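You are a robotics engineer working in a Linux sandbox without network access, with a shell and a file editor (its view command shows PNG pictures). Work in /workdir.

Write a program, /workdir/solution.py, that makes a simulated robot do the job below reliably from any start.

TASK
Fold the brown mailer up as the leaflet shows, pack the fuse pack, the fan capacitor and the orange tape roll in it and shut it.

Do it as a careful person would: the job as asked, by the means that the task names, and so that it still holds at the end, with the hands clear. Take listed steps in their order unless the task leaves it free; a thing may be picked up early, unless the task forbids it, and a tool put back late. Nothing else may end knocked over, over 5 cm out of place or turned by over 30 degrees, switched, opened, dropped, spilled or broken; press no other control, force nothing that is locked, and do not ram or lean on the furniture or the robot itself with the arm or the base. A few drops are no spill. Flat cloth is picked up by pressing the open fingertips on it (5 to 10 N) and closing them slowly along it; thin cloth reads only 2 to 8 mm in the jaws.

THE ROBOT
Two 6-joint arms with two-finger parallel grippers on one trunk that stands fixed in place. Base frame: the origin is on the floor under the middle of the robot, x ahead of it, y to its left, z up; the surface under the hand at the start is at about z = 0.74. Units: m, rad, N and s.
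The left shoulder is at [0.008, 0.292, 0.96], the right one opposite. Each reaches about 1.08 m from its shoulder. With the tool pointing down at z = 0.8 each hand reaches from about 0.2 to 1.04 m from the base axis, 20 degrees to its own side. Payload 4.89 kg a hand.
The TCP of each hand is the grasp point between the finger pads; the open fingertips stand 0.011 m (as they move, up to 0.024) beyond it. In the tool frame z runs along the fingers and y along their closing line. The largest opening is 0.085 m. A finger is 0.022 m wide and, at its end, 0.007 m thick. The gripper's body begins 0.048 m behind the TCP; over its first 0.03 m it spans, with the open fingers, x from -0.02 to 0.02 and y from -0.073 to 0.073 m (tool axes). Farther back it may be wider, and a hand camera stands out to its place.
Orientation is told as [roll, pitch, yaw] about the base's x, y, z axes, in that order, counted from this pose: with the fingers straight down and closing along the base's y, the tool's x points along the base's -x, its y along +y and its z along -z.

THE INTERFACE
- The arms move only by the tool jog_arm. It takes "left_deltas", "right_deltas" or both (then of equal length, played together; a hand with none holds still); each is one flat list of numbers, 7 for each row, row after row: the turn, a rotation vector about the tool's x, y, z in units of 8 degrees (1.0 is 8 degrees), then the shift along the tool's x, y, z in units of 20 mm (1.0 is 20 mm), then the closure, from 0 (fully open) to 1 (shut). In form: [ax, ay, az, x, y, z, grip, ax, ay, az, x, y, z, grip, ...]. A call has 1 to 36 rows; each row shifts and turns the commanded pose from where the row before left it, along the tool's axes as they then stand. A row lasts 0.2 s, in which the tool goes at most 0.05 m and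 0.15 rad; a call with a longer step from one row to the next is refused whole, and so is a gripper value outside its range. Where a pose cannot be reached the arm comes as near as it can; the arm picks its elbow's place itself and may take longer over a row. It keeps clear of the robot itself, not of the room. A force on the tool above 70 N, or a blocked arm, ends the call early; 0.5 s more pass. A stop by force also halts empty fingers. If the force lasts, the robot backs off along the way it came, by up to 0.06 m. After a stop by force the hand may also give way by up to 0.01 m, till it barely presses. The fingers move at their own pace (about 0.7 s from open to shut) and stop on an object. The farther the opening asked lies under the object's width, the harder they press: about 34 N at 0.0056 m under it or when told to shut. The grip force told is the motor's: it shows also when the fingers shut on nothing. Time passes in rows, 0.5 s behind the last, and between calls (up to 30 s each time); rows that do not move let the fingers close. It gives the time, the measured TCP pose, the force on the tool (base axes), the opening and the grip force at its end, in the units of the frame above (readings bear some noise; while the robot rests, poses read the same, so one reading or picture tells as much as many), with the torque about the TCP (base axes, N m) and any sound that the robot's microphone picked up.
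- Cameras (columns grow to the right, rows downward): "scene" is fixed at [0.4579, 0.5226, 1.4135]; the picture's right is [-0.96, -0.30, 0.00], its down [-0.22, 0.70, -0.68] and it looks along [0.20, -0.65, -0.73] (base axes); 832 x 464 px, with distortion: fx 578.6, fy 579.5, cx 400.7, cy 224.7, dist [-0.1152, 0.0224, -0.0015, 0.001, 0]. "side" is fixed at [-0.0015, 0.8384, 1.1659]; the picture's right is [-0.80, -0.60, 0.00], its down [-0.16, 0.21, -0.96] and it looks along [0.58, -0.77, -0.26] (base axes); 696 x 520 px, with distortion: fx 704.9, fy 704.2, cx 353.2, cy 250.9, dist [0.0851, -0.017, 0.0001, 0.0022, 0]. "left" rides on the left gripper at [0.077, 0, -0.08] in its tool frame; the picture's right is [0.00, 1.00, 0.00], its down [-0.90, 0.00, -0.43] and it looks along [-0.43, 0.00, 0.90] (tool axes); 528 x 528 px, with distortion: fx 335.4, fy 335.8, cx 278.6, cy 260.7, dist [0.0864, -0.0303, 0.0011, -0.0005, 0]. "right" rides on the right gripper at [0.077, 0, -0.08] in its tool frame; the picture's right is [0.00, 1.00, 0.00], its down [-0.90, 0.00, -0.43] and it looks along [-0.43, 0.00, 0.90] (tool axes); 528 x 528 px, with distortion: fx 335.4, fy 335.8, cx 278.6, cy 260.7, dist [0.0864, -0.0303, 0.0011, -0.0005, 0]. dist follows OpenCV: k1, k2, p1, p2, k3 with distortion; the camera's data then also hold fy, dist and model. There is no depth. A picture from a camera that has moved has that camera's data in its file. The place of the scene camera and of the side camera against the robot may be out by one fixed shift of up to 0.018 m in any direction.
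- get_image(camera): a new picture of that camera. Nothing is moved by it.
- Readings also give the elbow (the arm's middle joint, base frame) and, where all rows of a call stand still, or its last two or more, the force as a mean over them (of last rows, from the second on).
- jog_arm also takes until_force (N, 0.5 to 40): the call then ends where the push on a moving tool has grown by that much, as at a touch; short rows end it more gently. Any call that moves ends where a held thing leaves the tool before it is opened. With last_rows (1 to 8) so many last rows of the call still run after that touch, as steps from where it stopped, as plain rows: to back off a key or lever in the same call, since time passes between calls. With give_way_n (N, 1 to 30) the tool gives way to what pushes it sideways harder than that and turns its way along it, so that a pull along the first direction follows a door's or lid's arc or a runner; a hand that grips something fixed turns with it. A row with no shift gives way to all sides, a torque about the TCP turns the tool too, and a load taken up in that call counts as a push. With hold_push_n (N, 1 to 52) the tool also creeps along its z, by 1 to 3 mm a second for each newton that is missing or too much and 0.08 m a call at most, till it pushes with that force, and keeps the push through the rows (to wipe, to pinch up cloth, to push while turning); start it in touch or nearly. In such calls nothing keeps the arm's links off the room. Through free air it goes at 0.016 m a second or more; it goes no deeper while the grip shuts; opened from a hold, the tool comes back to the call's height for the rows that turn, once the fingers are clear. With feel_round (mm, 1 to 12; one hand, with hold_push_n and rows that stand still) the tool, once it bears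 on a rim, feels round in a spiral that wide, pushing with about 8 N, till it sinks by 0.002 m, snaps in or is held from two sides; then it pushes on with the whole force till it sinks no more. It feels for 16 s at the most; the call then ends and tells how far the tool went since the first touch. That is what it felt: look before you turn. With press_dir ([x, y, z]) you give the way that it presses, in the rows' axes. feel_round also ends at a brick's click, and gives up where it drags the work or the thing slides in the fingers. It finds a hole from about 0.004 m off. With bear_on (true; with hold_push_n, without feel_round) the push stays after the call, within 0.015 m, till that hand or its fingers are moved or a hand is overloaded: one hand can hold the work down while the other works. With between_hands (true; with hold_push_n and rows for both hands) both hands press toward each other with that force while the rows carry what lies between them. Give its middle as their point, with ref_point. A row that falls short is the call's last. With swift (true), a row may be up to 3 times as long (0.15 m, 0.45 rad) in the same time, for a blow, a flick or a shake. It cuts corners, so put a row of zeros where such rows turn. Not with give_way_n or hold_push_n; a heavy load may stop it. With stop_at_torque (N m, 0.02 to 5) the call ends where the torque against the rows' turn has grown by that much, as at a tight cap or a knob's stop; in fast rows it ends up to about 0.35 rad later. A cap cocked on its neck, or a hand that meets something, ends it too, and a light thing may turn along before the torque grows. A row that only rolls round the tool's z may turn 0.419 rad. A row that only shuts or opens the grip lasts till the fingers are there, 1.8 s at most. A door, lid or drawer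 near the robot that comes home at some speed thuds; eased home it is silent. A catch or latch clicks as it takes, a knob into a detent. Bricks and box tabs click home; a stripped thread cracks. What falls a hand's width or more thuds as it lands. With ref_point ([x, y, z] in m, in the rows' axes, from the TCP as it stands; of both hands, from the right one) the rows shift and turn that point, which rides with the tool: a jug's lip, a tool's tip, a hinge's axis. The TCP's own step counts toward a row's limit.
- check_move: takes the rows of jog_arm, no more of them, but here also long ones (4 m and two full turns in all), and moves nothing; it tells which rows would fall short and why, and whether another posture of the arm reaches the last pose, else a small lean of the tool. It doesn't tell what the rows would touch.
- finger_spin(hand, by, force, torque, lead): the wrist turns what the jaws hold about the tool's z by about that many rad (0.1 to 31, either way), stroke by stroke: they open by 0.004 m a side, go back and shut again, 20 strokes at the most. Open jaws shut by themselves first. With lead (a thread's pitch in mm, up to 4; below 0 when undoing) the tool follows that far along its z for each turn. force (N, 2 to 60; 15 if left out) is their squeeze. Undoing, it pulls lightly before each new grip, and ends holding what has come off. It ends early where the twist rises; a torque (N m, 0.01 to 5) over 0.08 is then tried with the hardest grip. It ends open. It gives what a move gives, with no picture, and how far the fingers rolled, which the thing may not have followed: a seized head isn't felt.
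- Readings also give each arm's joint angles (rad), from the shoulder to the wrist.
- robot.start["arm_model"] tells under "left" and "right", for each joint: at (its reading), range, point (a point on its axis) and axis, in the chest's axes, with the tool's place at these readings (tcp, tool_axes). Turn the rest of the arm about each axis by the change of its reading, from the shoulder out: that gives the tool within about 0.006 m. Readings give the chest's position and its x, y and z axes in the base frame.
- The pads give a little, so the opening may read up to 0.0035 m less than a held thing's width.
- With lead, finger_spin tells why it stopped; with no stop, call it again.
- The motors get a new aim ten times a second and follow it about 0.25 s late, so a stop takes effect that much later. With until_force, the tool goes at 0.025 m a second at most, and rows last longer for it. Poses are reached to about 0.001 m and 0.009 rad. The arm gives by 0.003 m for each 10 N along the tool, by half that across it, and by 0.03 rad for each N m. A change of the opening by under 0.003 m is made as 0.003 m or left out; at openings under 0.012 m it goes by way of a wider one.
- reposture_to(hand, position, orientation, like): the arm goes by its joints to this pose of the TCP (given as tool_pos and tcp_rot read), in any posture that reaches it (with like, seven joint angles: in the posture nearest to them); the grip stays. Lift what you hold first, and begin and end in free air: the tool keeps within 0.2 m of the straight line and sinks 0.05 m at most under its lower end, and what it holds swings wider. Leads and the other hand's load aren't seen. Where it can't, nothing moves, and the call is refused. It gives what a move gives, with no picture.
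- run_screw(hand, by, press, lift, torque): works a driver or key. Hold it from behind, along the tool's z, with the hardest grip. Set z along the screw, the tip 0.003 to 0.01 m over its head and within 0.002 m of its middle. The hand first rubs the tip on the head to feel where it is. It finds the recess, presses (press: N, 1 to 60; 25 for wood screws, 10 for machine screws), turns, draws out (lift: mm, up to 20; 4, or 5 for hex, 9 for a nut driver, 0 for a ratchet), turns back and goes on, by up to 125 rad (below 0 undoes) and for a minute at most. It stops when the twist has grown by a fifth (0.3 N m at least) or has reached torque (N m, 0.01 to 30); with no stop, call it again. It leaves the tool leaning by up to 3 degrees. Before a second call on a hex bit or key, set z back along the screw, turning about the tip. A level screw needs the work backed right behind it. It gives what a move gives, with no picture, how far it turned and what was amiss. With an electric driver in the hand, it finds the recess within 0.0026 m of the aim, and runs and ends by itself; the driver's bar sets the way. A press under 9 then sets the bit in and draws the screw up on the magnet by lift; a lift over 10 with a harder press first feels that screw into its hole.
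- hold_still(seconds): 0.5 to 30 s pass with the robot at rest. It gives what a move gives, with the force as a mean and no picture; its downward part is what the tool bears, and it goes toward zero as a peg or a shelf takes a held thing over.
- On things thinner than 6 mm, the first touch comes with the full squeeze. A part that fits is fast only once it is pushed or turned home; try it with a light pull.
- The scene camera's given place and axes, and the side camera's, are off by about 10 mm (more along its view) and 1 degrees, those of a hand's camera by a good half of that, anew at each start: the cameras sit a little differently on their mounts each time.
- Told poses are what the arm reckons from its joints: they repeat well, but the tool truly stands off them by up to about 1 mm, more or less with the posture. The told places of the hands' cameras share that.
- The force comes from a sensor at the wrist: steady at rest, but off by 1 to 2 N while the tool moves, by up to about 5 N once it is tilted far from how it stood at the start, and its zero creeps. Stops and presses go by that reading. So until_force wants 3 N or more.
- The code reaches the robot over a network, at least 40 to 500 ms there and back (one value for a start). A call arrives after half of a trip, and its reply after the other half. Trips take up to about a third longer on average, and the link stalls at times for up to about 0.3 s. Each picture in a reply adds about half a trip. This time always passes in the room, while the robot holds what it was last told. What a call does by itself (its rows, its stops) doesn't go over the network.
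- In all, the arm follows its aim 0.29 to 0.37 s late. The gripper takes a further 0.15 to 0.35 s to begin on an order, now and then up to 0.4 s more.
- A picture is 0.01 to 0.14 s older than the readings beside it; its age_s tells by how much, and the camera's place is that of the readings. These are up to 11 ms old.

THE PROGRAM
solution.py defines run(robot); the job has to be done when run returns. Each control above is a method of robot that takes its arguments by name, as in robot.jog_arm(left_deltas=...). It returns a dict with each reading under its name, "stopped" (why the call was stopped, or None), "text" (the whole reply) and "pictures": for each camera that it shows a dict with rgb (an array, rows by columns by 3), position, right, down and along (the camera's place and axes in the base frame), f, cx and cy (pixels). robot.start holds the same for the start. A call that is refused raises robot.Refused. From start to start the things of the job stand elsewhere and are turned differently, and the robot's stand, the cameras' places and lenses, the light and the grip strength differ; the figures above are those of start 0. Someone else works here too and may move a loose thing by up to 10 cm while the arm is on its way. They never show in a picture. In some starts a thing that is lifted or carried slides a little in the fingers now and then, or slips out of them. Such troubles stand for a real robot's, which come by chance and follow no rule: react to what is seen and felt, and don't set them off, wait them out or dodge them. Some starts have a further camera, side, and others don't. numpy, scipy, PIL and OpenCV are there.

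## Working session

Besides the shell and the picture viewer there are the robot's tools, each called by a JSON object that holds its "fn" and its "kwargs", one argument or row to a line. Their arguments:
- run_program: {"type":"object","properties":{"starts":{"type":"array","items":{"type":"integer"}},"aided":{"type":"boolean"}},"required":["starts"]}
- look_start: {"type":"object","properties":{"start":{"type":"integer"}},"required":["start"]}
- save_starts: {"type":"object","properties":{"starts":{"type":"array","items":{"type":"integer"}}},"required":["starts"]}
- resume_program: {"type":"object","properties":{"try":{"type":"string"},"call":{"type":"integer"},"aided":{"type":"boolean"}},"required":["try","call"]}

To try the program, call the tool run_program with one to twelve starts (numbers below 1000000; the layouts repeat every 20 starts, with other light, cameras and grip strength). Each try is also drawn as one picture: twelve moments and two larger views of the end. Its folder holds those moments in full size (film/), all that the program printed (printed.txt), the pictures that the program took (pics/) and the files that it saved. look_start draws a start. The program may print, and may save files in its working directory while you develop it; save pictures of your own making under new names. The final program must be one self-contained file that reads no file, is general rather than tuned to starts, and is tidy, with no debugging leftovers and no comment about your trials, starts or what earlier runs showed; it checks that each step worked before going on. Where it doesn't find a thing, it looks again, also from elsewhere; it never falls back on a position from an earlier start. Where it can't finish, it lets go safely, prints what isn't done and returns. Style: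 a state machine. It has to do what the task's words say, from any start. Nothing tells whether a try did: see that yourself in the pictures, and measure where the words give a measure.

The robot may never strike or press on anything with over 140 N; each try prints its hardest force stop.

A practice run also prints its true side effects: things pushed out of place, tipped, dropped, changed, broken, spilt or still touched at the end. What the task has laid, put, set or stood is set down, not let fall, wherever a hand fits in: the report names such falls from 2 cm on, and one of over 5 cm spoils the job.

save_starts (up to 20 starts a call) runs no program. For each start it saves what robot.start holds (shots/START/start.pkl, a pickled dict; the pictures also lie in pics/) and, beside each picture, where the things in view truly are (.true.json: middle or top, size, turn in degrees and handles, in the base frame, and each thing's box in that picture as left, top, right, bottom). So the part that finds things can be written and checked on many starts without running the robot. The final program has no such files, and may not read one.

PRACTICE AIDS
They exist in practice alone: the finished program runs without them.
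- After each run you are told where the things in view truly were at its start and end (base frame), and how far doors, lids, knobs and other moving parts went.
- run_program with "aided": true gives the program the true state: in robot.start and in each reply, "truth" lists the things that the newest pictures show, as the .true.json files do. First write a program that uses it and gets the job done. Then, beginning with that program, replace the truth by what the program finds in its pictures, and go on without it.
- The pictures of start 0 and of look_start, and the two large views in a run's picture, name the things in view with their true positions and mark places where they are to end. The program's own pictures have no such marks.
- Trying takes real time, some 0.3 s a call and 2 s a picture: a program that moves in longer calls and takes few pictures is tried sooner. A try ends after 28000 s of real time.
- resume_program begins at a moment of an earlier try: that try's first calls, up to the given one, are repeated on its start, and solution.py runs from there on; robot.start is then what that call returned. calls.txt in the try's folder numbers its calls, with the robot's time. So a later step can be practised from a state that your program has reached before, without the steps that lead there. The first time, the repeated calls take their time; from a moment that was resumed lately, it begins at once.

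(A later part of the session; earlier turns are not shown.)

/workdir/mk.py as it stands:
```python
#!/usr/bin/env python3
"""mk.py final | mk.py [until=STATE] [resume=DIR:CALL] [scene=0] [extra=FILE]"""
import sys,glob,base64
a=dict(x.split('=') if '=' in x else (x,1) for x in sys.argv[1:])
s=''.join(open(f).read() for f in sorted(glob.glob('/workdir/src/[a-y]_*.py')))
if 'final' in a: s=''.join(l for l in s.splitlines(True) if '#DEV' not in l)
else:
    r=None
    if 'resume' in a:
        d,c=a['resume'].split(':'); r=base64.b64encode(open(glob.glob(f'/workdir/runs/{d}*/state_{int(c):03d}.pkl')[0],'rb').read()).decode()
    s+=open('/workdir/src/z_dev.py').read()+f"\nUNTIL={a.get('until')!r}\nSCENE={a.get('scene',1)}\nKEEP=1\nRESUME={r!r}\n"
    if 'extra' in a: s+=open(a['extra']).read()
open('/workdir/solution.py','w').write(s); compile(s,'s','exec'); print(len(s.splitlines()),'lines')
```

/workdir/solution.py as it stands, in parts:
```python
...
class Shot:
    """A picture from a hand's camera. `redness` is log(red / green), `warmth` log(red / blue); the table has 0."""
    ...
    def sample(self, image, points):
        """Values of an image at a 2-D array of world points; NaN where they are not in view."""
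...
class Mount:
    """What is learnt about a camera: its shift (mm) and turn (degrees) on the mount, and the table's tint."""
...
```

```bash
cd /workdir; head -c 29000 src/e_job.py
```

```text
# ---------------------------------------------------------------- the job

OVERHANG_Y = 87             # the table's edge lies this far in front of the floor's middle while the walls are raised
WORK_X = 560                # the box is folded no nearer to the robot than this
SLOTS = {TAPE: (16, -20), FUSES: (-7, 26), CAPACITOR: (-19, -21)}
TAPE_PUSHED_TO = 45
RIM_EDGES = tuple(np.vstack(parts) for parts in zip(edge_points([((94.3, -45), (94.3, 40))], 76),
                                                    edge_points([((16, -55.5), (84, -55.5))], 74.5)))


class Job:
    """A state machine: each state is a method that does one step and names the next state."""

    def __init__(self, robot):
        self.robot, self.arms = robot, Arms(robot)
        self.mounts = {hand: Mount() for hand in HANDS}
        self.shots, self.plan, self.edge, self.box = [], None, None, None
        self.places = {}
        self.packed = []
        self.table_felt = False
        self.rounds = 0

    def run(self, state='survey'):
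        while state:
            try:
                self.enter(state)  #DEV
                state = getattr(self, state)()
            except Trouble as trouble:
                print(f'Not done: stopped at "{state}" because {trouble}.')
                return
        print('The mailer is folded, packed and shut.')

    def go(self, hand, *moves, **options):
        return self.arms.go({hand: list(moves)}, **options)

    def use(self, frame):
        self.arms.frame = frame

    # ------------------------------------------------------------ looking

    def shoot(self, hand):
        return Shot(self.robot.get_image(camera=hand)['pictures'][hand], self.mounts[hand], self.arms.table_z)

    def look(self, views):
        """Go to the views, come to rest and take a picture with each hand."""
        self.arms.go({hand: [view] * 3 for hand, view in views.items()})
        return [self.shoot(hand) for hand in views]

    def home(self, *hands):
        frame = self.arms.frame
        self.use(WORLD)
        self.arms.go({hand: Move((480, -380 * SIDE[hand], 280), DOWN, FULL_OPENING, step=35) for hand in hands})
        self.use(frame)

    def scan(self):
        """Look over the whole table and note where the things are."""
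        self.use(WORLD)
        self.shots = []
        for x, z, pitch in ((560, 560, 8), (640, 520, 32)):
            self.shots += self.look({hand: viewpoint((x, -270 * SIDE[hand], z), 0, pitch) for hand in HANDS})
        self.plan = Plan(self.shots)
        self.edge = self.edge or self.plan.near_edge()
        if self.edge is None:
            raise Trouble("the table's edge was not found")
        self.places = {}
        middle = Frame(*self.edge.to_world(vec(270, 0, 0))[:2], self.edge.yaw)
        for thing in THINGS:
            sightings = [sighting for shot in self.shots for sighting in shot.sightings(thing, middle, (260, 680), 2)
                         if self.plan.bare_around(sighting[1]) > 0.5]
            if sightings:
                self.places[thing] = min(sightings)[1]

    def survey(self):
        self.rounds += 1
        if self.rounds > 14:
            raise Trouble('the blank would not come to lie at the edge')
        self.scan()
        rough = self.plan.blank(self.edge)
        self.box, agreeing = fit_edges(self.shots, rough, BLANK_EDGES) if rough else (None, 0)
        if agreeing < 40 or len(self.places) < len(THINGS):
            raise Trouble('not everything was found')
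        if not self.table_felt:
            return 'feel_table'
        if self.in_the_way():
            return 'clear'
        off = self.at_edge().to_local(self.box.origin)
        return 'measure' if abs(off[0]) < 25 and abs(off[1]) < 5 and abs(self.turn_needed()) < 3 else 'slide'

    def feel_table(self):
        self.home('right')
        self.use(self.box)
        above = Move((0, 0, 22), self.box.axes.T @ DOWN, 0)
        self.go('left', above.shifted(0, 0, 40).slow(35))
        if not self.go('left', above, above.shifted(0, 0, -40).slow(2), until_force=5):
            raise Trouble('the table was not felt')
        self.arms.wait(0.5)
        self.felt = self.arms.here('left').point[2] - CARD, self.arms.force('left')  #DEV
        self.table_felt = True
        self.go('left', above.shifted(0, 0, 60))
        return 'survey'

    def measure(self):
        """See the blank from several sides, which gives both its place and how the cameras sit."""
        self.use(WORLD)
        middle = self.box.to_world(PIVOT)
        shots = list(self.shots)
        for hand in HANDS:
            self.home(OTHER[hand])
            for heading, height in ((80, 420), (-100, 330)):
                shots += self.look({hand: viewpoint(middle + (0, 0, height), -SIDE[hand] * heading, 12)})
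        self.box, agreeing = fit_edges(shots, self.box, BLANK_EDGES, calibrate=True)
        self.home('right')
        self.edge = Plan(self.shots).near_edge() or self.edge
        if agreeing < 250:
            return 'survey'
        overhang = self.edge.to_local(self.box.origin)[0]
        return 'raise_walls' if abs(overhang - OVERHANG_Y) < 8 else 'survey'

    # ------------------------------------------------------------ making room and sliding the blank to the edge

    def at_edge(self):
        return Frame(*self.edge.to_world(vec(OVERHANG_Y, -15, 0))[:2], self.edge.yaw - 90)

    def at_work(self):
        return Frame(max(WORK_X, self.at_edge().x), 0, -90)

    def turn_needed(self):
        return wrap(self.at_edge().yaw - self.box.yaw)

    def room_needed(self):
        """How far each place on the table lies from what the blank and the hands will sweep."""
        swept = np.zeros(Plan.SHAPE, np.uint8)
        start, goal = self.box.to_world(PIVOT), self.at_edge().to_world(PIVOT)
        for share in np.linspace(0, 1, 40):
            for pivot, yaw in ((start + share * (goal - start), self.box.yaw),
                               (goal, self.box.yaw + share * self.turn_needed())):
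                self.plan.draw(Frame(*pivot[:2], yaw), BLANK - PIVOT[:2], swept)
        work = self.at_work()
        self.plan.draw(work, rectangle(-250, 250, self.edge.x - work.x, 130), swept)
        self.plan.draw(work, rectangle(-400, 400, -45, 45), swept)
        self.plan.draw(work, rectangle(-190, 190, 0, 500), swept)
        return self.plan.distance_from(swept)

    def in_the_way(self):
        room = self.room_needed()
        return [thing for thing, place in self.places.items()
                if self.plan.at(room, place) < np.hypot(thing.across, thing.along) / 2 + 18]

    def clear(self):
        """Set aside what lies in the way, the outermost first."""
        room = self.room_needed()
        cluttered = (self.plan.bare < 0.5).astype(np.uint8)
        for place in self.places.values():
            cv2.circle(cluttered, self.plan.cells(place.origin).tolist(), 15, 0, cv2.FILLED)
        self.plan.draw(Frame(*self.box.to_world(PIVOT)[:2], self.box.yaw), (BLANK - PIVOT[:2]) * 1.08, swept := 0 * cluttered)
        cluttered = cv2.morphologyEx(cluttered & (1 - swept), cv2.MORPH_OPEN, np.ones((2, 2)))
        depth = self.plan.x - self.edge.x
        free = (room > 80) & (self.plan.distance_from(cluttered) > 75) & (depth < 400) & (self.plan.x < 860)
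        free &= abs(self.plan.y) < 560
        for thing in sorted(self.in_the_way(), key=lambda thing: -abs(self.places[thing].y)):
            place = self.places[thing]
            cost = np.hypot(self.plan.x - place.x, self.plan.y - place.y) + 1e4 * ~free
            for other in set(self.places) - {thing}:
                cost += 1e4 * (np.hypot(self.plan.x - self.places[other].x, self.plan.y - self.places[other].y) < 115)
            cost += 1e4 * (self.plan.y * place.y < 0)
            cell = np.unravel_index(cost.argmin(), cost.shape)
            if cost[cell] > 1e4:
                raise Trouble(f'there is no room for the {thing.name}')
            if not self.set_aside(thing, Frame(self.plan.x[cell], self.plan.y[cell], 0)):
                break
        return 'survey'

    def set_aside(self, thing, spot):
        hand = self.hand_for(thing)
        self.home(OTHER[hand])
        held = self.pick(hand, thing)
        if not held:
            return False
        height = self.carrying_height(thing, spot.origin)
        down = held._replace(point=spot.origin + (0, 0, held.point[2]), axes=DOWN)
        if self.go(hand, held.shifted(0, 0, height).slow(8), down.shifted(0, 0, height).slow(20), carrying=True):
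            self.arms.back_out(hand, FULL_OPENING, 100)
            return False
        self.set_down(hand, thing, down, 24)
        self.go(hand, down.shifted(0, 0, 140).with_opening(None))
        self.places[thing] = spot
        return True

    def slide(self):
        """Two fingertips drag the blank to the edge and turn it there."""
        angle = np.clip(self.turn_needed() * 1.05, -75, 75)
        start, goal = self.box.to_world(PIVOT), self.at_edge().to_world(PIVOT)
        self.use(Frame(*start[:2], -90 - angle / 2))
        shift = self.arms.frame.to_local(goal) * 1.05
        fingers = {hand: Move(vec(85 * SIDE[hand], 0, 0), leaning(SIDE[hand], 22), 0) for hand in HANDS}
        self.arms.go({hand: [move.shifted(30 * SIDE[hand], 0, 120).slow(35), move.shifted(0, 0, 10), move.slow(3)]
                      for hand, move in fingers.items()})
        if min(self.arms.force(hand)[2] for hand in HANDS) < 3:
            self.arms.go({hand: move.shifted(0, 0, 80) for hand, move in fingers.items()})
            return 'survey'
        turns = [turn('z', part) for part in np.linspace(0, angle, int(abs(angle) / 3) + 2)]
        paths = {hand: [Move(shift + spin @ move.point, spin @ move.axes, step=8) for spin in turns]
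                 for hand, move in fingers.items()}
        self.arms.go(paths)
        self.arms.go({hand: path[-1].shifted(0, 0, 80).slow(25) for hand, path in paths.items()})
        return 'survey'

    # ------------------------------------------------------------ handling the things

    def hand_for(self, thing):
        return 'left' if self.places[thing].y > 0 else 'right'

    def pick(self, hand, thing, lean=0):
        """Look closely and grip the thing. Gives the gripping move (world), or None if it is not in the jaws."""
        self.use(WORLD)
        for _ in range(3):
            place = self.places[thing]
            heading = self.grip_heading(thing)
            above = Move(place.origin + (0, 0, 115), turn('z', heading) @ DOWN, FULL_OPENING, tips(FULL_OPENING), 35)
            sightings = self.look({hand: above})[0].sightings(thing, place, (130, 130))
            if not sightings:
                return None
            self.places[thing] = min(sightings)[1]
            if np.linalg.norm(self.places[thing].origin - place.origin) < 25:
                break
        axes = turn('z', self.grip_heading(thing)) @ turn('y', -lean) @ DOWN
        grip = Move(self.places[thing].origin + (0, 0, 5 + 11 * sin(lean)), axes,
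                    min(FULL_OPENING, thing.across + 26), tips(thing.across))
        self.go(hand, grip.shifted(0, 0, 26))
        if not self.go(hand, grip.slow(5), until_force=8):
            for squeeze in (2, 5):
                self.arms.grip(hand, thing.across - squeeze)
                if self.arms.grip_force(hand) > 6:
                    return grip.with_opening(None)
        self.arms.back_out(hand, grip.opening, 100)
        return None

    def grip_heading(self, thing):
        """Square to the thing; for a round one, with the fingers away from its nearest neighbour."""
        place = self.places[thing]
        if thing.across != thing.along:
            return wrap(place.yaw, 180)
        offsets = [other.origin - place.origin for name, other in self.places.items() if name != thing]
        nearest = min(offsets, key=np.linalg.norm, default=vec(999, 0, 0))
        return wrap(np.degrees(np.arctan2(nearest[1], nearest[0])), 180) if np.linalg.norm(nearest) < 110 else 0

    def carrying_height(self, thing, goal):
        """Just off the table, unless another thing lies near the way."""
        way = np.linspace(self.places[thing].origin, goal * (1, 1, 0), 30)
        blocked = any(np.linalg.norm(way - place.origin, axis=1).min() < 90
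                      for other, place in self.places.items() if other != thing)
        return THING_HEIGHT + 8 if blocked else 10

    def set_down(self, hand, thing, move, release):
        """Lower the thing until it stands, and open the jaws by `release`."""
        self.go(hand, move.shifted(0, 0, -2).slow(4), until_force=4)
        self.arms.grip(hand, min(FULL_OPENING, thing.across + release))

    # ------------------------------------------------------------ front wall and back wall

    def raise_walls(self):
        """Lift the floor by its overhanging front wall to crease the back wall, then crease the front wall."""
        arms = self.arms
        self.use(self.box)
        pin = Move((45, 105, 14), tool((0.45, 0.5, 0.75), vec(0.5, 0.55, -0.67)), 0)
        arms.go({'left': fork(0, 45, 205, 40), 'right': pin})
        arms.go({'left': fork(0, 45, 195, -16), 'right': pin.shifted(0, 0, -9)})
        arms.bear_down('right', 25)
        self.go('left', *(fork(*place) for place in ((0, 45, 169, -16), (2, 45, 169, -10), (10, 45, 168, -9),
                (20, 45, 166, -8), (30, 45, 162, -6), (40, 45, 158, -3), (48, 48, 150, -1.5))))
        self.go('left', *(front_grip(angle, angle, np.interp(angle, (60, 95), (0, 25)), opening=10, offset=3)
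                          for angle in range(50, 96, 5)))
        self.go('left', *[front_grip(95, 95)] * 5)
        self.check_hold('left', CARD, 'front wall')
        off = arms.here('right')
        self.go('right', off.shifted(10, 12, 20),
                off.shifted(220, 0, 150)._replace(axes=tool((0.5, 0.2, 0.8), vec(0.5, 0.55, -0.67))))
        self.go('left', *(front_grip(angle, angle, radius=41) for angle in (*range(100, 141, 5), 140, 140, 140)))
        arms.wait(3)
        self.go('left', *(front_grip(angle, angle) for angle in range(135, 79, -5)))
        self.go('left', *(front_grip(angle, np.interp(angle, (0, 80), (90, 80))) for angle in range(75, -1, -5)))
        upright = front_grip(0, 90)
        self.go('left', upright.shifted(0, 0, 6))
        self.box = self.at_work()
        self.use(self.box)
        self.go('left', upright.shifted(0, 0, 6).slow(15), upright)
        self.go('left', *(front_grip(0, angle) for angle in (95, 100, 105, 110, 115, 120, 120, 120)))
        arms.wait(3)
        self.go('left', *(front_grip(0, angle) for angle in range(115, 89, -5)))
        self.check_hold('left', CARD, 'front wall')
        return 'crease_back_wall'

    def check_hold(self, hand, thickness, name):
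        if not thickness / 2 < self.arms.width(hand) < thickness + 3:
            raise Trouble(f'the {name} is not in the jaws')

    def crease_back_wall(self):
        """Bend the back wall far over, so that it springs back to upright."""
        behind = behind_back_wall(55, 12)
        self.arms.go({'left': front_grip(0, 50),
                      'right': [behind.shifted(160, 0, 100), behind.shifted(110, 0, 10), behind]})
        self.go('right', *map(behind_back_wall, (60, 70, 80, 90, 100, 110, 120, 130, 135, 140, 145, 150, 150)))
        for angle in range(155, 176, 5):
            self.go('right', *[behind_back_wall(angle)] * 2)
            if self.arms.force('right')[2] > 22:
                break
        self.arms.wait(3)
        clear = behind_back_wall(80, 10)
        self.go('right', *map(behind_back_wall, range(angle - 5, 79, -8)), clear, clear.shifted(70, 10, 0))
        self.go('left', front_grip(0, 90))
        return 'right_ears'

    def straighten_back_wall(self):
        behind, clear = behind_back_wall(65, 12, 65), behind_back_wall(80, 10, 65)
        self.go('right', behind._replace(point=(230, 20, 100)), behind.shifted(110, 10, 10), behind)
        self.go('right', *(behind_back_wall(angle, x=65) for angle in (70, 80, 85, 90, 93, 96, 99, 99, 99)))
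        self.arms.wait(2)
        self.go('right', clear, clear.shifted(110, 10, 10), clear._replace(point=(260, 0, 100)))

    # ------------------------------------------------------------ ears and side walls

    def bend_flap(self, hand, place, start):
        """Bend an ear or a wing right over, so that it springs back to square."""
        self.go(hand, *(place(angle) for angle in (*range(start, 46, 11), *range(60, 151, 15), 160, 170, 170, 170)))
        self.arms.wait(2)
        clear = place(60, 8)
        self.go(hand, *(place(angle) for angle in range(150, 74, -15)), clear, clear.shifted(80 * SIDE[hand], 0, 30))

    def fold_ears(self, hand):
        side = SIDE[hand]
        for wall, start in ((1, -55), (-1, 0)):
            behind = on_ear(side, wall, start, 15)
            self.go(hand, behind.shifted(70 * side, 20 * wall, 40), behind.shifted(20 * side, 10 * wall, 10), behind)
            self.bend_flap(hand, lambda angle, gap=0: on_ear(side, wall, angle, gap), start)
            self.go(hand, self.arms.here(hand)._replace(point=(200 * side, -20, 120)))

    def roll_side(self, hand):
        """Raise the outer wall, bend the inner wall down over the ears and press its tabs into their slots."""
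        arms, side, holder = self.arms, SIDE[hand], OTHER[hand]
        flap = SideFlap(side)
        level = arms.here(holder, commanded=True).slow(6)
        pivot, tilt = vec(-244 if side > 0 else 95, 0, 0), turn('y', -4 * side)
        tilted = level._replace(point=pivot + tilt @ (level.point - pivot) + (0, 0, 3), axes=tilt @ level.axes)
        outside = Move((290 * side, 0, 60), leaning(side, 50), 0)
        arms.go({holder: tilted, hand: outside})
        self.go(hand, outside._replace(point=(275 * side, 0, 8)), outside._replace(point=(236 * side, 0, 8)))
        self.go(hand, *(flap.on_inner_wall(0, angle / 2, distance, 50, opening).shifted(0, 0, 26)
                        for angle, distance, opening in ((0, 60, 0), (15, 60, 0), (30, 60, 10), (45, 58, 20),
                                                         (60, 54, 30), (75, 50, 40), (90, 45, 50), (100, 42, 50))))
        self.go(hand, flap.low(185, 14), flap.low(170, 11), flap.low(154, 11))
        self.go(holder, level)
        self.go(hand, *map(flap.on_outer_wall, (15, 22, 30, 38, 45, 52, 60, 67, 75, 80, 85, 89)))
        for folds in ((35, 40, 45, 50, 55), (60, 65, 70), (75, 80)):
            self.go(hand, *map(flap.squeeze, folds))
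        for place in ((82, 15, 28, 3), (85, 15, 20, 2), (88, 15, 13), (WALL_X, 16, 0), (WALL_X, 10, 0)):
            self.go(hand, *[flap.astride(*place)] * 3)
        self.check_hold(hand, 9, 'rolled side wall')
        arms.back_out(hand, 22, 75)
        top = Move((88 * side, 0, 92), leaning(side, 0), 0)
        arms.heard = ''
        self.go(hand, *[top] * 4, top.shifted(0, 0, -14), top.shifted(0, 0, -28).slow(3))
        self.go(hand, top.shifted(0, 0, 8))
        if 'click' not in arms.heard:
            raise Trouble('the tabs did not click home')

    def hold_side(self, hand):
        """Take the side wall between the jaws."""
        side = SIDE[hand]
        hold = Move((WALL_X * side, -16, 50), leaning(side, 0, 25), 30)
        self.go(hand, hold.shifted(0, -23, 60), hold.shifted(0, -23, 50), hold)
        self.arms.grip(hand, 0)
        self.check_hold(hand, 9, 'side wall')

    def right_ears(self):
        self.fold_ears('right')
        self.straighten_back_wall()
        return 'right_side'

    def right_side(self):
        self.roll_side('right')
        return 'left_ears'

    def left_ears(self):
        hold = Move((WALL_X, 5, 38), leaning(1, 0, 20), 30)
        self.go('right', *[hold.shifted(0, 0, 62)] * 3, hold)
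        self.arms.grip('right', 0)
        self.check_hold('right', 9, 'side wall')
        self.arms.back_out('left', 25, 70, Move((-200, -80, 150), leaning(-1, 52), 0))
        self.fold_ears('left')
        return 'left_side'

    def left_side(self):
        self.roll_side('left')
        self.home('left')
        self.arms.back_out('right', 28, 70)
        self.home('right')
        return 'pack'

    # ------------------------------------------------------------ packing

    def look_into_box(self, hand):
        """Find the open box anew by its rim. Gives the places of the things that lie in it."""
        self.use(WORLD)
        view = viewpoint(self.box.to_world(vec(0, -20, 400)), self.box.yaw + 90, 12)
        self.go(hand, view.shifted(0, -150 * SIDE[hand], 0))
        shot = self.look({hand: view})[0]
        box, agreeing = fit_edges([shot], self.box, RIM_EDGES)
        self.rim = agreeing  #DEV
        if agreeing < 30:
            raise Trouble('the box was not found')
        self.box = box
        found = {thing: shot.sightings(thing, box, (84, 52), floor=CARD) for thing in THINGS}
        self.home(hand)
        return {thing: min(sightings)[1] for thing, sightings in found.items() if sightings}

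    def pack(self):
        self.rounds += 1
        inside = self.look_into_box('right')
        self.inside = inside  #DEV
        missing = [thing for thing in SLOTS if thing not in self.packed]
        if not missing:
            return 'wings'
        if self.rounds > 24:
            raise Trouble(f'the {missing[0].name} could not be packed')
        self.scan()
        self.home(*HANDS)
        if missing[0] in self.places:
            self.put_in(missing[0])
        elif missing[0] in inside:
            self.packed.append(missing[0])
        else:
            raise Trouble(f'the {missing[0].name} was not found')
        return 'pack'

    def put_in(self, thing):
        hand, (x, y) = self.hand_for(thing), SLOTS[thing]
        side, lean = SIDE[hand], 16 if y > 0 else 0
        held = self.pick(hand, thing, lean)
        if held:
            beside = vec(250 * side, -20, 0)
            height = self.carrying_height(thing, self.box.to_world(beside))
            self.go(hand, held.shifted(0, 0, height).slow(8), carrying=True)
            self.use(self.box)
            down = Move((x, y, held.point[2] + CARD), leaning(side, 0, lean), None, held.ref, 15)
            z = held.point[2]
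            way = ((*beside[:2], z + height), (150 * side, -20, z + 88), (x, min(y, 0), z + 88), (x, y - 2, z + 62),
                   (x, y - 2, z + 28))
            if not self.go(hand, *(down._replace(point=point) for point in way), carrying=True):
                self.set_down(hand, thing, down, 6)
                self.packed.append(thing)
                if thing == TAPE:
                    self.push_aside(hand, thing, down)
            self.go(hand, self.arms.here(hand)._replace(point=(x, min(y, 0), 125)))
            self.go(hand, self.arms.here(hand).shifted(200 * side, -30, 60))
        self.home(hand)

    def push_aside(self, hand, thing, down):
        """The jaws are too wide to set a thing down near a side wall, so a fingertip pushes it there."""
        x, y, _ = down.point
        reach = thing.across / 2 + 13
        tip = Move((x - reach - 4, y, 32), down.axes, 0, step=10)
        self.go(hand, down.shifted(0, 0, 28), *[tip._replace(point=(x - 10, y, 32))] * 4, tip)
        if not self.go(hand, tip.shifted(0, 0, -24), until_force=5):
            self.go(hand, tip._replace(point=(TAPE_PUSHED_TO - reach, y, 8), step=4))
            self.go(hand, tip._replace(point=(TAPE_PUSHED_TO - reach - 5, y, 8)))

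    # ------------------------------------------------------------ wings, tuck flap and lid

    def wings(self):
        self.use(self.box)
        for hand in HANDS:
            side, holder = SIDE[hand], OTHER[hand]
            self.go(holder, Move((-150 * side, -56, 140), leaning(-side, 0, 25), 30))
            self.hold_side(holder)
            if hand == 'right':
                self.arms.back_out(hand, 28, 55, Move((200 * side, 0, 170), leaning(side, 50), 0))
            behind = on_wing(side, -25, 10)
            self.go(hand, behind.shifted(70 * side, 0, 20), behind)
            self.bend_flap(hand, lambda angle, gap=0: on_wing(side, angle, gap), -25)
        return 'tuck'

    def tuck(self):
        self.go('right', Move((150, 60, 280), tool((sin(25), 0, cos(25)), RIGHT), 70))
        self.go('right', tuck_grip(82, 0, 70, 100), tuck_grip(82, 0, 70), *[tuck_grip(82, 0)] * 5)
        self.check_hold('right', CARD, 'tuck flap')
        self.go('right', *(tuck_grip(*angles) for angles in np.linspace((82, 0), (55, 95), 13)[1:]))
        self.arms.wait(2)
        self.go('right', *(tuck_grip(*angles) for angles in np.linspace((55, 95), (88, 52), 6)[1:]))
        self.go('right', *[tuck_grip(88, 52, 40)] * 3, tuck_grip(88, 52, 40, 95))
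        return 'shut'

    def shut(self):
        arms = self.arms
        axes = leaning(-1, 45)
        pin = Move((-91.5, 0, 72), axes, 30, tips(30, finger_toward(axes, RIGHT)))
        arms.back_out('left', 28, 55, Move((-150, -20, 150), axes, 30))
        self.go('left', pin.shifted(-18, 0, 28), pin.shifted(0, 0, 9), pin.slow(3))
        arms.bear_down('left', 25)
        behind = behind_lid(68, 12)
        self.go('right', behind._replace(point=(200, 60, 260)), behind.shifted(110, 10, 30), behind)
        self.go('right', *map(behind_lid, (80, 90, 100, 110, 120, 130, 136, 136)))
        self.go('right', arms.here('right').shifted(0, 20, 50))
        first = over_tuck_crease(65, 30).slow(25)
        self.go('right', first.shifted(0, 10, 30), first)
        for stage in (((55, 40), (45, 50)), ((45, 65), (45, 80)), ((45, 92), (45, 104)), ((45, 116),),
                      ((38, 116), (31, 116), (24, 116))):
            self.go('right', *(over_tuck_crease(*angles) for angles in stage))
        opening = arms.opening['right']
        self.go('right', *(on_lid(*place, opening) for place in (
            (22, 35, 30), (18, 20, 28), (13, 5, 24), (8, 0, 22), (3, 0, 22), (0, 0, 22), (-2, 0, 22), (-2, 0, 22))))
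        arms.wait(5)
        self.go('right', arms.here('right').shifted(0, 0, 60))
        self.go('left', arms.here('left').shifted(0, 0, 25).slow(8), arms.here('left').shifted(-60, 0, 90))
        self.home(*HANDS)
        return None


def run(robot):
    Job(robot).run()
```

```bash
cd /workdir; ls runs | tail -12; ls runs/038*/state* runs/039*/state* 2>/dev/null | xargs -n1 basename | tr '\n' ' '; cat lg; grep '==' runs/038*/log.txt | cut -c1-230 | tail -12; ./lg '040_start0' '' 22 220
```

```text
037_start11
037_start16
037_start18
037_start5
037_start8
037_start9
038_start3
039_start3
040_start0
040_start11
040_start13
040_start8
state_000.pkl state_006.pkl state_011.pkl state_017.pkl state_049.pkl state_055.pkl state_058.pkl state_064.pkl state_067.pkl state_074.pkl state_086.pkl state_104.pkl state_112.pkl state_127.pkl state_146.pkl state_160.pkl state_182.pkl state_211.pkl state_223.pkl state_235.pkl state_247.pkl state_259.pkl state_271.pkl state_283.pkl state_295.pkl state_307.pkl state_319.pkl state_331.pkl state_343.pkl state_355.pkl state_367.pkl state_379.pkl state_391.pkl state_403.pkl state_415.pkl state_427.pkl state_211.pkl state_237.pkl state_242.pkl state_258.pkl state_265.pkl #!/bin/bash
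# lg RUNGLOB [grep pattern] [tail n] [width]
for d in /workdir/runs/$1*; do echo "## $(basename $d): $(tail -1 $d/printed.txt | cut -c1-200)"; grep -E -- "${2:-.}" $d/log.txt | tail -${3:-60} | cut -c1-${4:-220}; done
== pack after call 307 box [561 1 -90] edge [348 0 0] lfe90 lo90 lt95 li86 rfe90 rbe90 ro90 rt78 ri101 |[1 -1 2] y-0 t0 {'fuse': '[695 334 0]', 'fan ': '[750 -303 0]'} {'felt': (np.float64(-0.09979600035302427), array([-0., -0.,  
== pack after call 319 box [560 1 -90] edge [348 0 0] lfe90 lbe90 lo90 lt95 li86 rfe90 ro90 rt78 ri101 |[1 0 2] y-0 t0 {'fuse': '[694 334 0]', 'fan ': '[751 -305 0]'} {'felt': (np.float64(-0.09979600035302427), array([-0., -0.,  0
== pack after call 331 box [561 1 -90] edge [348 0 0] lfe90 lbe90 lo90 lt95 li86 rfe90 ro90 rt78 ri101 |[1 -1 2] y-0 t0 {'fuse': '[696 334 0]', 'fan ': '[751 -305 0]'} {'felt': (np.float64(-0.09979600035302427), array([-0., -0.,  
== pack after call 343 box [560 1 -90] edge [348 0 0] lfe90 lbe90 lo90 lt95 li86 rfe90 ro90 rt78 ri101 |[1 0 2] y-0 t0 {'fuse': '[694 334 0]', 'fan ': '[750 -304 0]'} {'felt': (np.float64(-0.09979600035302427), array([-0., -0.,  0
== pack after call 355 box [560 1 -90] edge [348 0 0] lfe90 lbe90 lo90 lt95 li86 rfe90 ro90 rt78 ri101 |[1 0 2] y-0 t0 {'fuse': '[695 334 0]', 'fan ': '[750 -304 0]'} {'felt': (np.float64(-0.09979600035302427), array([-0., -0.,  0
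== pack after call 367 box [561 1 -90] edge [348 0 0] lfe90 lbe90 lo90 lt95 li86 rfe90 ro90 rt78 ri101 |[1 -1 2] y-0 t0 {'fuse': '[694 333 0]', 'fan ': '[751 -303 0]'} {'felt': (np.float64(-0.09979600035302427), array([-0., -0.,  
== pack after call 379 box [561 1 -90] edge [348 0 0] lfe90 lbe90 lo90 lt95 li86 rfe90 ro90 rt78 ri101 |[1 -1 2] y-0 t0 {'fuse': '[694 334 0]', 'fan ': '[750 -304 0]'} {'felt': (np.float64(-0.09979600035302427), array([-0., -0.,  
== pack after call 391 box [561 1 -90] edge [348 0 0] lfe90 lbe90 lo90 lt95 li86 rfe90 ro90 rt78 ri101 |[1 -1 2] y-0 t0 {'fuse': '[694 334 0]', 'fan ': '[751 -304 0]'} {'felt': (np.float64(-0.09979600035302427), array([-0., -0.,  
== pack after call 403 box [560 1 -90] edge [348 0 0] lfe90 lbe90 lo90 lt95 li86 rfe90 ro90 rt78 ri101 |[1 0 2] y-0 t0 {'fuse': '[695 334 0]', 'fan ': '[751 -305 0]'} {'felt': (np.float64(-0.09979600035302427), array([-0., -0.,  0
== pack after call 415 box [561 1 -90] edge [348 0 0] lfe90 lbe90 lo90 lt95 li86 rfe90 ro90 rt78 ri101 |[1 -1 2] y-0 t0 {'fuse': '[695 334 0]', 'fan ': '[751 -303 0]'} {'felt': (np.float64(-0.09979600035302427), array([-0., -0.,  
== pack after call 427 box [560 1 -90] edge [348 0 0] lfe90 lbe90 lo90 lt95 li86 rfe90 ro90 rt78 ri101 |[1 0 2] y-0 t0 {'fuse': '[694 334 0]', 'fan ': '[751 -305 0]'} {'felt': (np.float64(-0.09979600035302427), array([-0., -0.,  0
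== end 431 lfe90 lbe90 lo90 lt95 li86 rfe90 ro90 rt78 ri101 |[1 -1 2] y-0 t0
## 040_start0: Not done: stopped at "right_side" because the tabs did not click home.
116 straighten_back_wall:985 r[261 1 99]e[1 1 -1]w0.0/25 F[-1 -1 -2][2 -1 -1] F90 B85 L-7 lbe-12 rfe98 |[0 0 2] y0 t0 
117 pic scene
== right_side after call 117 box [560 0 -90] edge [448 0 0] F90 B85 L-7 lbe-12 rfe98 |[0 0 2] y0 t0 {'fuse': '[697 334 0]', 'oran': '[807 -440 90]', 'fan ': '[675 -437 0]'}  {} true 
118 roll_side:1012 l[-34 -54 61]e[0 0 0]w2.7/29 r[289 1 61]e[-1 1 1]w0.0/26 F[-2 0 -2][2 -1 -1] F83 B83 L-7 lbe-12 lo3 rfe98 rbe88 |[-1 0 15] y0 t8 
119 roll_side:1013 r[236 0 8]e[0 0 0]w0.0/26 F[-1 0 -2][3 0 -1] F83 B83 L-7 lbe-12 lo3 rfe98 |[-1 0 15] y0 t8 
120 roll_side:1014 r[168 1 76]e[1 1 1]w50.0/1 F[-7 -2 -2][9 1 2] F83 B82 lbe-12 rfe98 rbe88 ro40 rt9 ri7 |[-8 -2 10] y0 t7 
121 roll_side:1017 r[154 -1 11]e[0 -1 0]w49.6/0 F[-3 0 -2][4 0 -2] F85 B81 lbe-12 rfe98 rbe88 ro62 rt6 ri2 |[-10 0 13] y0 t7 
122 roll_side:1018 l[-30 -54 45]e[0 0 2]w2.7/29 F[-4 0 2][4 0 -2] F90 B81 lbe-12 rfe98 rbe88 ro66 rt5 |[-3 1 3] y0 t1 
123 roll_side:1019 r[99 0 52]e[1 0 0]w68.8/0 F[-5 -1 1][5 0 -1] F90 B81 L-7 rfe98 rbe92 ro90 rt36 ri13 |[-3 1 3] y0 t1 
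124 roll_side:1021 r[44 0 67]e[1 0 0]w56.4/1 F[-3 0 0][2 0 2] F90 B81 L-7 rfe98 rbe91 ro90 rt70 ri36 |[-2 1 3] y0 t1 
125 roll_side:1021 r[55 0 46]e[1 0 0]w40.8/0 F[-2 0 1][0 1 2] F90 B82 L-7 rfe98 rbe90 ro90 rt74 ri65 |[-2 1 3] y0 t1 
126 roll_side:1021 r[67 0 36]e[1 0 1]w27.2/1 F[-1 1 1][0 0 2] F90 B82 L-7 rfe94 rbe90 ro90 rt76 ri86 |[-2 1 3] y0 t1 
127 roll_side:1023 r[83 0 15]e[1 0 0]w26.8/1 F[-1 1 1][0 1 1] F90 B82 lbe-12 rfe90 rbe89 ro89 rt79 ri87 |[-2 1 2] y0 t1 
128 roll_side:1023 r[84 0 15]e[-1 0 0]w20.4/1 F[1 1 0][-2 -1 0] F90 B82 lbe-12 rfe89 rbe89 ro89 rt79 ri91 |[-1 1 2] y0 t0 
129 roll_side:1023 r[88 0 15]e[0 0 0]w12.8/4 F[1 1 0][0 -1 2] F90 B82 lbe-12 rfe90 rbe90 ro90 rt69 ri107 |[-1 1 2] y0 t0 
130 roll_side:1023 r[89 0 15]e[0 0 -1]w9.2/33 F[1 0 0][0 0 2] F90 B82 lbe-12 rfe90 rbe90 ro90 rt69 ri111 |[-1 1 2] y0 t0 
131 roll_side:1023 r[89 0 15]e[0 0 5]w9.2/34 F[1 1 -1][-1 -3 11] F90 B82 lbe-12 rfe90 rbe90 ro90 rt70 ri111 |[-1 1 2] y0 t0 
132 roll_side:1025 r[90 0 90]e[0 0 0]w22.0/0 F[-1 0 0][1 0 0] F90 B82 L-7 rfe90 rbe90 ro90 rt69 ri110 |[-1 1 2] y0 t0 
133 roll_side:1028 r[87 0 76]e[-1 0 12]w0.0/24 F[0 2 -1][0 -7 28] F90 B82 L-7 rfe90 rbe90 ro58 rt44 ri71 |[-1 1 2] y0 t0 
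134 roll_side:1029 r[88 0 100]e[0 0 0]w0.0/26 F[-1 1 0][1 1 0] F90 B82 L-7 rfe90 rbe88 ro51 rt44 ri65 |[-1 1 2] y0 t0 
135 pic scene
== end 135 F90 B82 L-7 rfe90 rbe88 ro51 rt44 ri65 |[-1 1 2] y0 t0
```

```bash
cd /workdir; ./lg '040_start11' 'roll_side:102[1-9]' 30 200; ./lg '038_start3' 'roll_side' 40 200 | grep -v ':10[01]' | tail -34 | cut -c1-200 | awk 'NR>0' | grep -E 'w(9|1[0-9]|2[0-9]|0)\.' | tail -16
```

```text
## 040_start11: Not done: stopped at "left_side" because the tabs did not click home.
132 roll_side:1021 r[44 0 68]e[0 0 1]w57.1/1 F[-1 1 1][1 0 1] F90 B82 L-9 rfe97 rbe91 ro90 rt83 ri19 |[-1 1 2] y0 t0 
133 roll_side:1021 r[54 0 45]e[0 0 0]w40.3/0 F[0 1 0][-1 -1 1] F90 B83 L-9 rfe97 rbe89 ro90 rt87 ri51 |[-1 1 2] y0 t0 
134 roll_side:1021 r[67 1 35]e[1 1 0]w25.7/0 F[1 1 0][-2 0 1] F90 B83 L-9 rfe92 rbe89 ro89 rt89 ri72 |[-1 1 2] y0 t0 
135 roll_side:1023 r[83 0 15]e[1 0 0]w28.8/1 F[1 1 1][0 0 1] F90 B83 lbe-17 rfe91 rbe89 ro89 rt89 ri75 |[-1 1 2] y0 t0 
136 roll_side:1023 r[84 0 15]e[-1 0 0]w22.8/8 F[3 2 0][-3 0 3] F90 B83 lbe-17 rfe89 rbe89 ro89 rt84 ri83 |[0 1 2] y0 t0 
137 roll_side:1023 r[87 0 16]e[-1 0 1]w15.1/8 F[3 2 0][-3 -2 2] F90 B83 lbe-17 rfe90 rbe89 ro90 rt72 ri103 |[0 1 2] y0 t0 
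138 roll_side:1023 r[89 1 16]e[0 1 0]w9.1/20 F[-1 1 0][1 -1 0] F90 B83 lbe-17 rfe90 rbe90 ro90 rt70 ri110 |[-1 1 2] y0 t0 
139 roll_side:1023 r[89 1 16]e[0 1 6]w9.1/20 F[-1 2 0][2 -4 13] F90 B83 lbe-17 rfe90 rbe90 ro90 rt70 ri110 |[-1 1 2] y0 t0 
140 roll_side:1025 r[89 0 91]e[0 0 0]w22.3/0 F[0 1 0][0 0 0] F90 B83 L-9 rfe90 rbe90 ro90 rt73 ri106 |[-1 1 2] y0 t0 
141 roll_side:1028 r[87 0 75]e[-1 0 11]w0.0/13 F[1 3 0][0 -5 26] F90 B88 L-9 rfe90 rbe90 ro90 rt94 ri86 |[-1 1 2] y0 t0 heard: click, click
142 roll_side:1029 r[88 0 100]e[0 0 0]w0.0/16 F[0 1 0][0 0 -1] F90 B88 L-9 rfe90 rbe90 ro90 rt93 ri86 |[-1 1 2] y0 t0 
164 roll_side:1021 l[-45 0 66]e[-1 0 -1]w58.1/0 F[-1 1 2][1 1 -2] lfe96 lbe95 lo90 lt97 li9 rfe90 rbe90 ro90 rt93 ri88 |[0 1 2] y0 t0 
165 roll_side:1021 l[-54 1 47]e[0 1 1]w39.1/1 F[1 1 3][-1 1 -1] lfe95 lbe95 lo90 lt99 li36 rfe90 rbe90 ro90 rt93 ri88 |[-1 1 2] y0 t0 
166 roll_side:1021 l[-66 1 36]e[0 1 0]w25.9/1 F[1 1 2][-2 0 0] lfe94 lbe93 lo90 lt99 li58 rfe90 rbe90 ro90 rt93 ri88 |[-1 1 2] y0 t0 
167 roll_side:1023 l[-82 0 15]e[0 0 0]w29.3/1 F[1 0 1][-2 0 -1] lfe92 lbe92 lo90 lt98 li63 rfe90 rbe90 ro90 rt93 ri88 |[-1 1 2] y0 t0 
168 roll_side:1023 l[-84 0 16]e[1 0 1]w25.2/15 F[3 1 2][-3 0 -1] lfe89 lbe89 lo89 lt91 li74 rfe90 rbe90 ro90 rt93 ri88 |[-2 1 2] y0 t0 
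169 roll_side:1023 l[-88 1 17]e[0 1 2]w16.8/10 F[1 0 5][-1 0 -2] lfe90 lbe89 lo89 lt74 li99 rfe90 rbe90 ro90 rt93 ri88 |[-1 1 2] y0 t0 
170 roll_side:1023 l[-90 0 17]e[-1 0 1]w9.1/10 F[-2 1 2][3 0 -1] lfe90 lbe90 lo90 lt71 li109 rfe90 rbe90 ro90 rt93 ri88 |[0 1 2] y0 t0 
171 roll_side:1023 l[-90 0 15]e[-1 0 5]w9.1/22 F[-3 -4 16][3 2 -1] lfe90 lbe90 lo90 lt80 li100 rfe90 rbe90 ro90 rt93 ri88 |[0 1 2] y0 t0 heard: click, click
172 roll_side:1025 l[-90 0 91]e[0 0 0]w22.3/0 F[0 0 0][0 0 -1] lfe90 lbe90 lo90 lt81 li99 rfe90 rbe90 ro90 rt93 ri88 |[0 1 2] y0 t0 
173 roll_side:1028 l[-87 0 75]e[1 0 11]w0.0/16 F[1 -7 26][0 2 -2] lfe90 lbe90 lo90 lt95 li86 rfe90 rbe90 ro90 rt93 ri88 |[0 1 2] y0 t0 
174 roll_side:1029 l[-88 0 99]e[0 0 -1]w0.0/17 F[0 0 0][0 0 -1] lfe90 lbe90 lo90 lt94 li86 rfe90 rbe90 ro90 rt93 ri88 |[0 1 2] y0 t0 
139 roll_side:1023 r[85 0 15]e[0 0 0]w20.8/2 F[2 1 -1][-2 0 0] F89 B82 lbe-12 rfe89 rbe89 ro89 rt80 ri90 |[0 1 2] y0 t0 
140 roll_side:1023 r[87 0 15]e[-1 0 0]w15.9/7 F[3 2 -1][-2 0 2] F89 B82 lbe-12 rfe90 rbe89 ro90 rt72 ri101 |[0 1 2] y0 t0 
141 roll_side:1023 r[90 0 16]e[0 0 0]w9.2/9 F[1 1 -1][0 0 1] F89 B82 lbe-12 rfe90 rbe90 ro90 rt70 ri110 |[0 0 2] y0 t0 
142 roll_side:1023 r[89 0 15]e[0 0 5]w9.2/10 F[0 2 -1][2 -4 12] F89 B82 lbe-12 rfe90 rbe90 ro90 rt72 ri108 |[-1 1 2] y0 t0 
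143 roll_side:1025 r[90 0 90]e[0 0 0]w21.6/0 F[0 1 -1][0 0 0] F89 B82 L-7 rfe90 rbe90 ro90 rt72 ri107 |[0 0 2] y0 t0 
144 roll_side:1028 r[87 0 76]e[-1 0 12]w0.0/13 F[1 2 -1][0 -8 28] F89 B82 L-7 rfe90 rbe90 ro90 rt80 ri100 |[-1 1 2] y0 t0 
145 roll_side:1029 r[88 0 100]e[0 0 0]w0.0/18 F[0 1 -1][0 0 0] F89 B88 L-7 rfe90 rbe90 ro90 rt80 ri99 |[-1 0 2] y0 t0 heard: click, click
170 roll_side:1021 l[-66 0 35]e[0 0 0]w27.2/1 F[1 1 1][-1 1 -1] lfe94 lbe94 lo90 lt99 li57 rfe90 rbe90 ro90 rt79 ri101 |[-1 0 2] y0 t0 
171 roll_side:1023 l[-81 0 17]e[1 0 2]w28.4/4 F[0 0 4][0 -2 1] lfe92 lbe92 lo90 lt99 li62 rfe90 rbe90 ro90 rt79 ri101 |[-1 0 2] y0 t0 
172 roll_side:1023 l[-84 0 16]e[1 0 1]w26.4/13 F[5 1 4][-4 0 0] lfe89 lbe89 lo89 lt94 li69 rfe90 rbe90 ro90 rt79 ri101 |[-2 0 2] y0 t0 
173 roll_side:1023 l[-87 1 17]e[1 1 2]w20.8/14 F[3 -3 7][-4 1 -1] lfe89 lbe89 lo89 lt81 li88 rfe90 rbe90 ro90 rt79 ri101 |[-2 0 2] y0 t0 
174 roll_side:1023 l[-90 1 17]e[-1 1 1]w9.2/19 F[-3 0 6][2 1 -1] lfe90 lbe90 lo90 lt71 li109 rfe90 rbe90 ro90 rt79 ri101 |[0 0 2] y0 t0 
175 roll_side:1023 l[-90 1 17]e[-1 1 7]w9.2/19 F[-4 -3 19][3 1 -1] lfe90 lbe90 lo90 lt73 li108 rfe90 rbe90 ro90 rt79 ri101 |[0 0 2] y0 t0 
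176 roll_side:1025 l[-90 0 92]e[0 0 0]w22.4/0 F[0 0 -1][1 0 -1] lfe90 lbe90 lo90 lt79 li100 rfe90 rbe90 ro90 rt79 ri101 |[-1 0 2] y0 t0 
177 roll_side:1028 l[-87 1 75]e[1 1 11]w0.0/18 F[0 -4 25][0 1 -2] lfe90 lbe90 lo90 lt95 li85 rfe90 rbe90 ro90 rt79 ri101 |[-1 0 2] y0 t0 heard: click, click
178 roll_side:1029 l[-88 0 100]e[0 0 0]w0.0/18 F[0 0 -1][0 0 -1] lfe90 lbe90 lo90 lt95 li85 rfe90 rbe90 ro90 rt79 ri101 |[-1 0 2] y0 t0 
```

```bash
cd /workdir; python3 - <<'E'
import json,glob
t=json.load(open(glob.glob('shots/0/**/*scene*.true.json',recursive=True)[0]))
t=t if isinstance(t,list) else t.get('things',t)
for x in t:
    if 'inner' in x['name'] or x['name']=='brown mailer' or 'leaflet' in x['name'] or 'wall top' in x['name']: print(x)
E
ls runs/040_start0 | grep -v -E 'pic_|state_'; grep -i -n 'heard' runs/0[34]*/log.txt | cut -c1-250 | tail -20
```

```text
{'name': 'brown mailer', 'centre': [0.702, -0.205, 0.741], 'size': [0.186, 0.108, 0.003], 'yaw': -40.0, 'tilt': 0, 'foot_top_z': [0.74, 0.743], 'box': [329, 141, 441, 227]}
{'name': 'brown mailer left inner wall', 'centre': [0.541, -0.072, 0.741], 'handles': [[0.519, -0.054, 0.741]], 'moves': 'turns', 'axis': [0.64, 0.77, 0.0], 'pivot': [0.568, -0.095, 0.741], 'now': 0.0, 'shut_open': [90.0, 0.0], 'box': [416, 229, 498, 289]}
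{'name': 'brown mailer left wall top', 'centre': [0.571, -0.097, 0.741], 'moves': 'turns', 'axis': [0.64, 0.77, 0.0], 'pivot': [0.573, -0.099, 0.741], 'now': 0.0, 'shut_open': [90.0, 0.0], 'box': [414, 227, 470, 257]}
calls.txt
film
film.png
log.txt
pics
printed.txt
solution.py
runs/031_start3/log.txt:5:z74 r: [88.1  0.4 76.3] e[0.1 0.4 2.3] F [0.9 2.  1. ] [ 0.  -0.4  6.1] F90 B83 L-8 rfe90 rbe90 ro90 rt80 ri99 |[-1  0  2] -92 t0 heard: click, click
runs/032_start3/log.txt:42:press l: [-87.2   0.8  74.8] e[ 0.8  0.8 10.8] F [ 0.4 -4.3 23.2] [ 0.5  1.  -1.7] lfe90 lbe90 lo90 lt95 li86 rfe90 rbe90 ro90 rt88 ri93 |[-1  0  2] -92 t0 heard: click, click
runs/038_start3/log.txt:152:145 roll_side:1029 r[88 0 100]e[0 0 0]w0.0/18 F[0 1 -1][0 0 0] F89 B88 L-7 rfe90 rbe90 ro90 rt80 ri99 |[-1 0 2] y0 t0 heard: click, click
runs/038_start3/log.txt:184:177 roll_side:1028 l[-87 1 75]e[1 1 11]w0.0/18 F[0 -4 25][0 1 -2] lfe90 lbe90 lo90 lt95 li85 rfe90 rbe90 ro90 rt79 ri101 |[-1 0 2] y0 t0 heard: click, click
runs/040_start11/log.txt:151:141 roll_side:1028 r[87 0 75]e[-1 0 11]w0.0/13 F[1 3 0][0 -5 26] F90 B88 L-9 rfe90 rbe90 ro90 rt94 ri86 |[-1 1 2] y0 t0 heard: click, click
runs/040_start11/log.txt:181:171 roll_side:1023 l[-90 0 15]e[-1 0 5]w9.1/22 F[-3 -4 16][3 2 -1] lfe90 lbe90 lo90 lt80 li100 rfe90 rbe90 ro90 rt93 ri88 |[0 1 2] y0 t0 heard: click, click
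```

```bash
cd /workdir; ls shots | tr '\n' ' '; ./mk.py final >/dev/null; cp solution.py /tmp/S.py; python3 - <<'E'
import sys,pickle,json,glob,numpy as np,cv2
sys.path.insert(0,'/tmp'); from S import *
for k in range(20):
    s=pickle.load(open(f'shots/{k}/start.pkl','rb'))
    p=s['pictures']['scene']
    m=Mount(); m.white=np.zeros(2); sh=Shot(p,m); sh.unhidden[:]=1
    x,y=np.meshgrid(np.arange(200,1300,4.),np.arange(-1100,1100,4.),indexing='ij')
    L=sh.sample(sh.light,np.dstack([x,y,0*x]))
    t=json.load(open(glob.glob(f'shots/{k}/**/*scene*.true.json',recursive=True)[0]))
    t=t if isinstance(t,list) else t['things']
    prof=np.nanmedian(L[:,abs(y[0])<400],axis=1); d=np.nan_to_num(prof[4:]-prof[:-4]); e=x[2+np.argmax(d[:110]),0]
    print(k,'edge',e,[(a['name'][:4],[int(1000*c) for c in a['centre'][:2]]) for a in t if 'mailer ' not in a['name']])
E
```

```text
0 1 10 11 12 13 14 15 16 17 18 19 2 3 4 5 6 7 8 9 0 edge 452.0 [('brow', [702, -205]), ('fuse', [553, 174]), ('fan ', [647, -406]), ('oran', [815, -445])]
1 edge 424.0 [('brow', [628, -195]), ('fuse', [643, 265]), ('fan ', [528, -420]), ('oran', [855, -376])]
2 edge 456.0 [('brow', [622, -77]), ('fuse', [741, 404]), ('fan ', [609, -319]), ('oran', [833, -352])]
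3 edge 364.0 [('brow', [502, -2]), ('fuse', [675, 303]), ('fan ', [686, -216]), ('oran', [462, -308])]
4 edge 384.0 [('brow', [534, -19]), ('fuse', [615, 219]), ('fan ', [631, -372]), ('oran', [580, -285])]
5 edge 340.0 [('brow', [474, 61]), ('fuse', [596, 295]), ('fan ', [618, -315]), ('oran', [483, -381])]
6 edge 492.0 [('brow', [635, -9]), ('fuse', [781, 279]), ('fan ', [832, -189]), ('oran', [762, -342])]
7 edge 380.0 [('brow', [567, 72]), ('fuse', [734, 418]), ('fan ', [477, -177]), ('oran', [724, -236])]
8 edge 476.0 [('brow', [681, -17]), ('fuse', [682, 294]), ('fan ', [704, -316]), ('oran', [654, -429])]
9 edge 432.0 [('brow', [584, 33]), ('fuse', [667, 463]), ('fan ', [827, -185]), ('oran', [588, -248])]
10 edge 356.0 [('brow', [530, -26]), ('fuse', [523, 324]), ('fan ', [713, -245]), ('oran', [433, -244])]
11 edge 440.0 [('brow', [649, 153]), ('fuse', [709, 355]), ('fan ', [631, -259]), ('oran', [712, -323])]
12 edge 560.0 [('brow', [706, -90]), ('fuse', [800, 231]), ('fan ', [904, -214]), ('oran', [650, -346])]
13 edge 468.0 [('brow', [730, -14]), ('fuse', [577, 230]), ('fan ', [765, -354]), ('oran', [586, -181])]
14 edge 408.0 [('brow', [622, -70]), ('fuse', [621, 267]), ('fan ', [509, -280]), ('oran', [465, -181])]
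15 edge 552.0 [('brow', [693, -34]), ('fuse', [681, 380]), ('fan ', [719, -337]), ('oran', [914, -268])]
16 edge 504.0 [('brow', [709, 93]), ('fuse', [682, 312]), ('fan ', [896, -429]), ('oran', [640, -308])]
17 edge 504.0 [('brow', [615, -96]), ('fuse', [694, 281]), ('fan ', [779, -330]), ('oran', [846, -447])]
18 edge 404.0 [('brow', [659, -71]), ('fuse', [773, 174]), ('fan ', [502, -383]), ('oran', [558, -495])]
19 edge 420.0 [('brow', [590, -47]), ('fuse', [602, 261]), ('fan ', [543, -411]), ('oran', [731, -399])]
```

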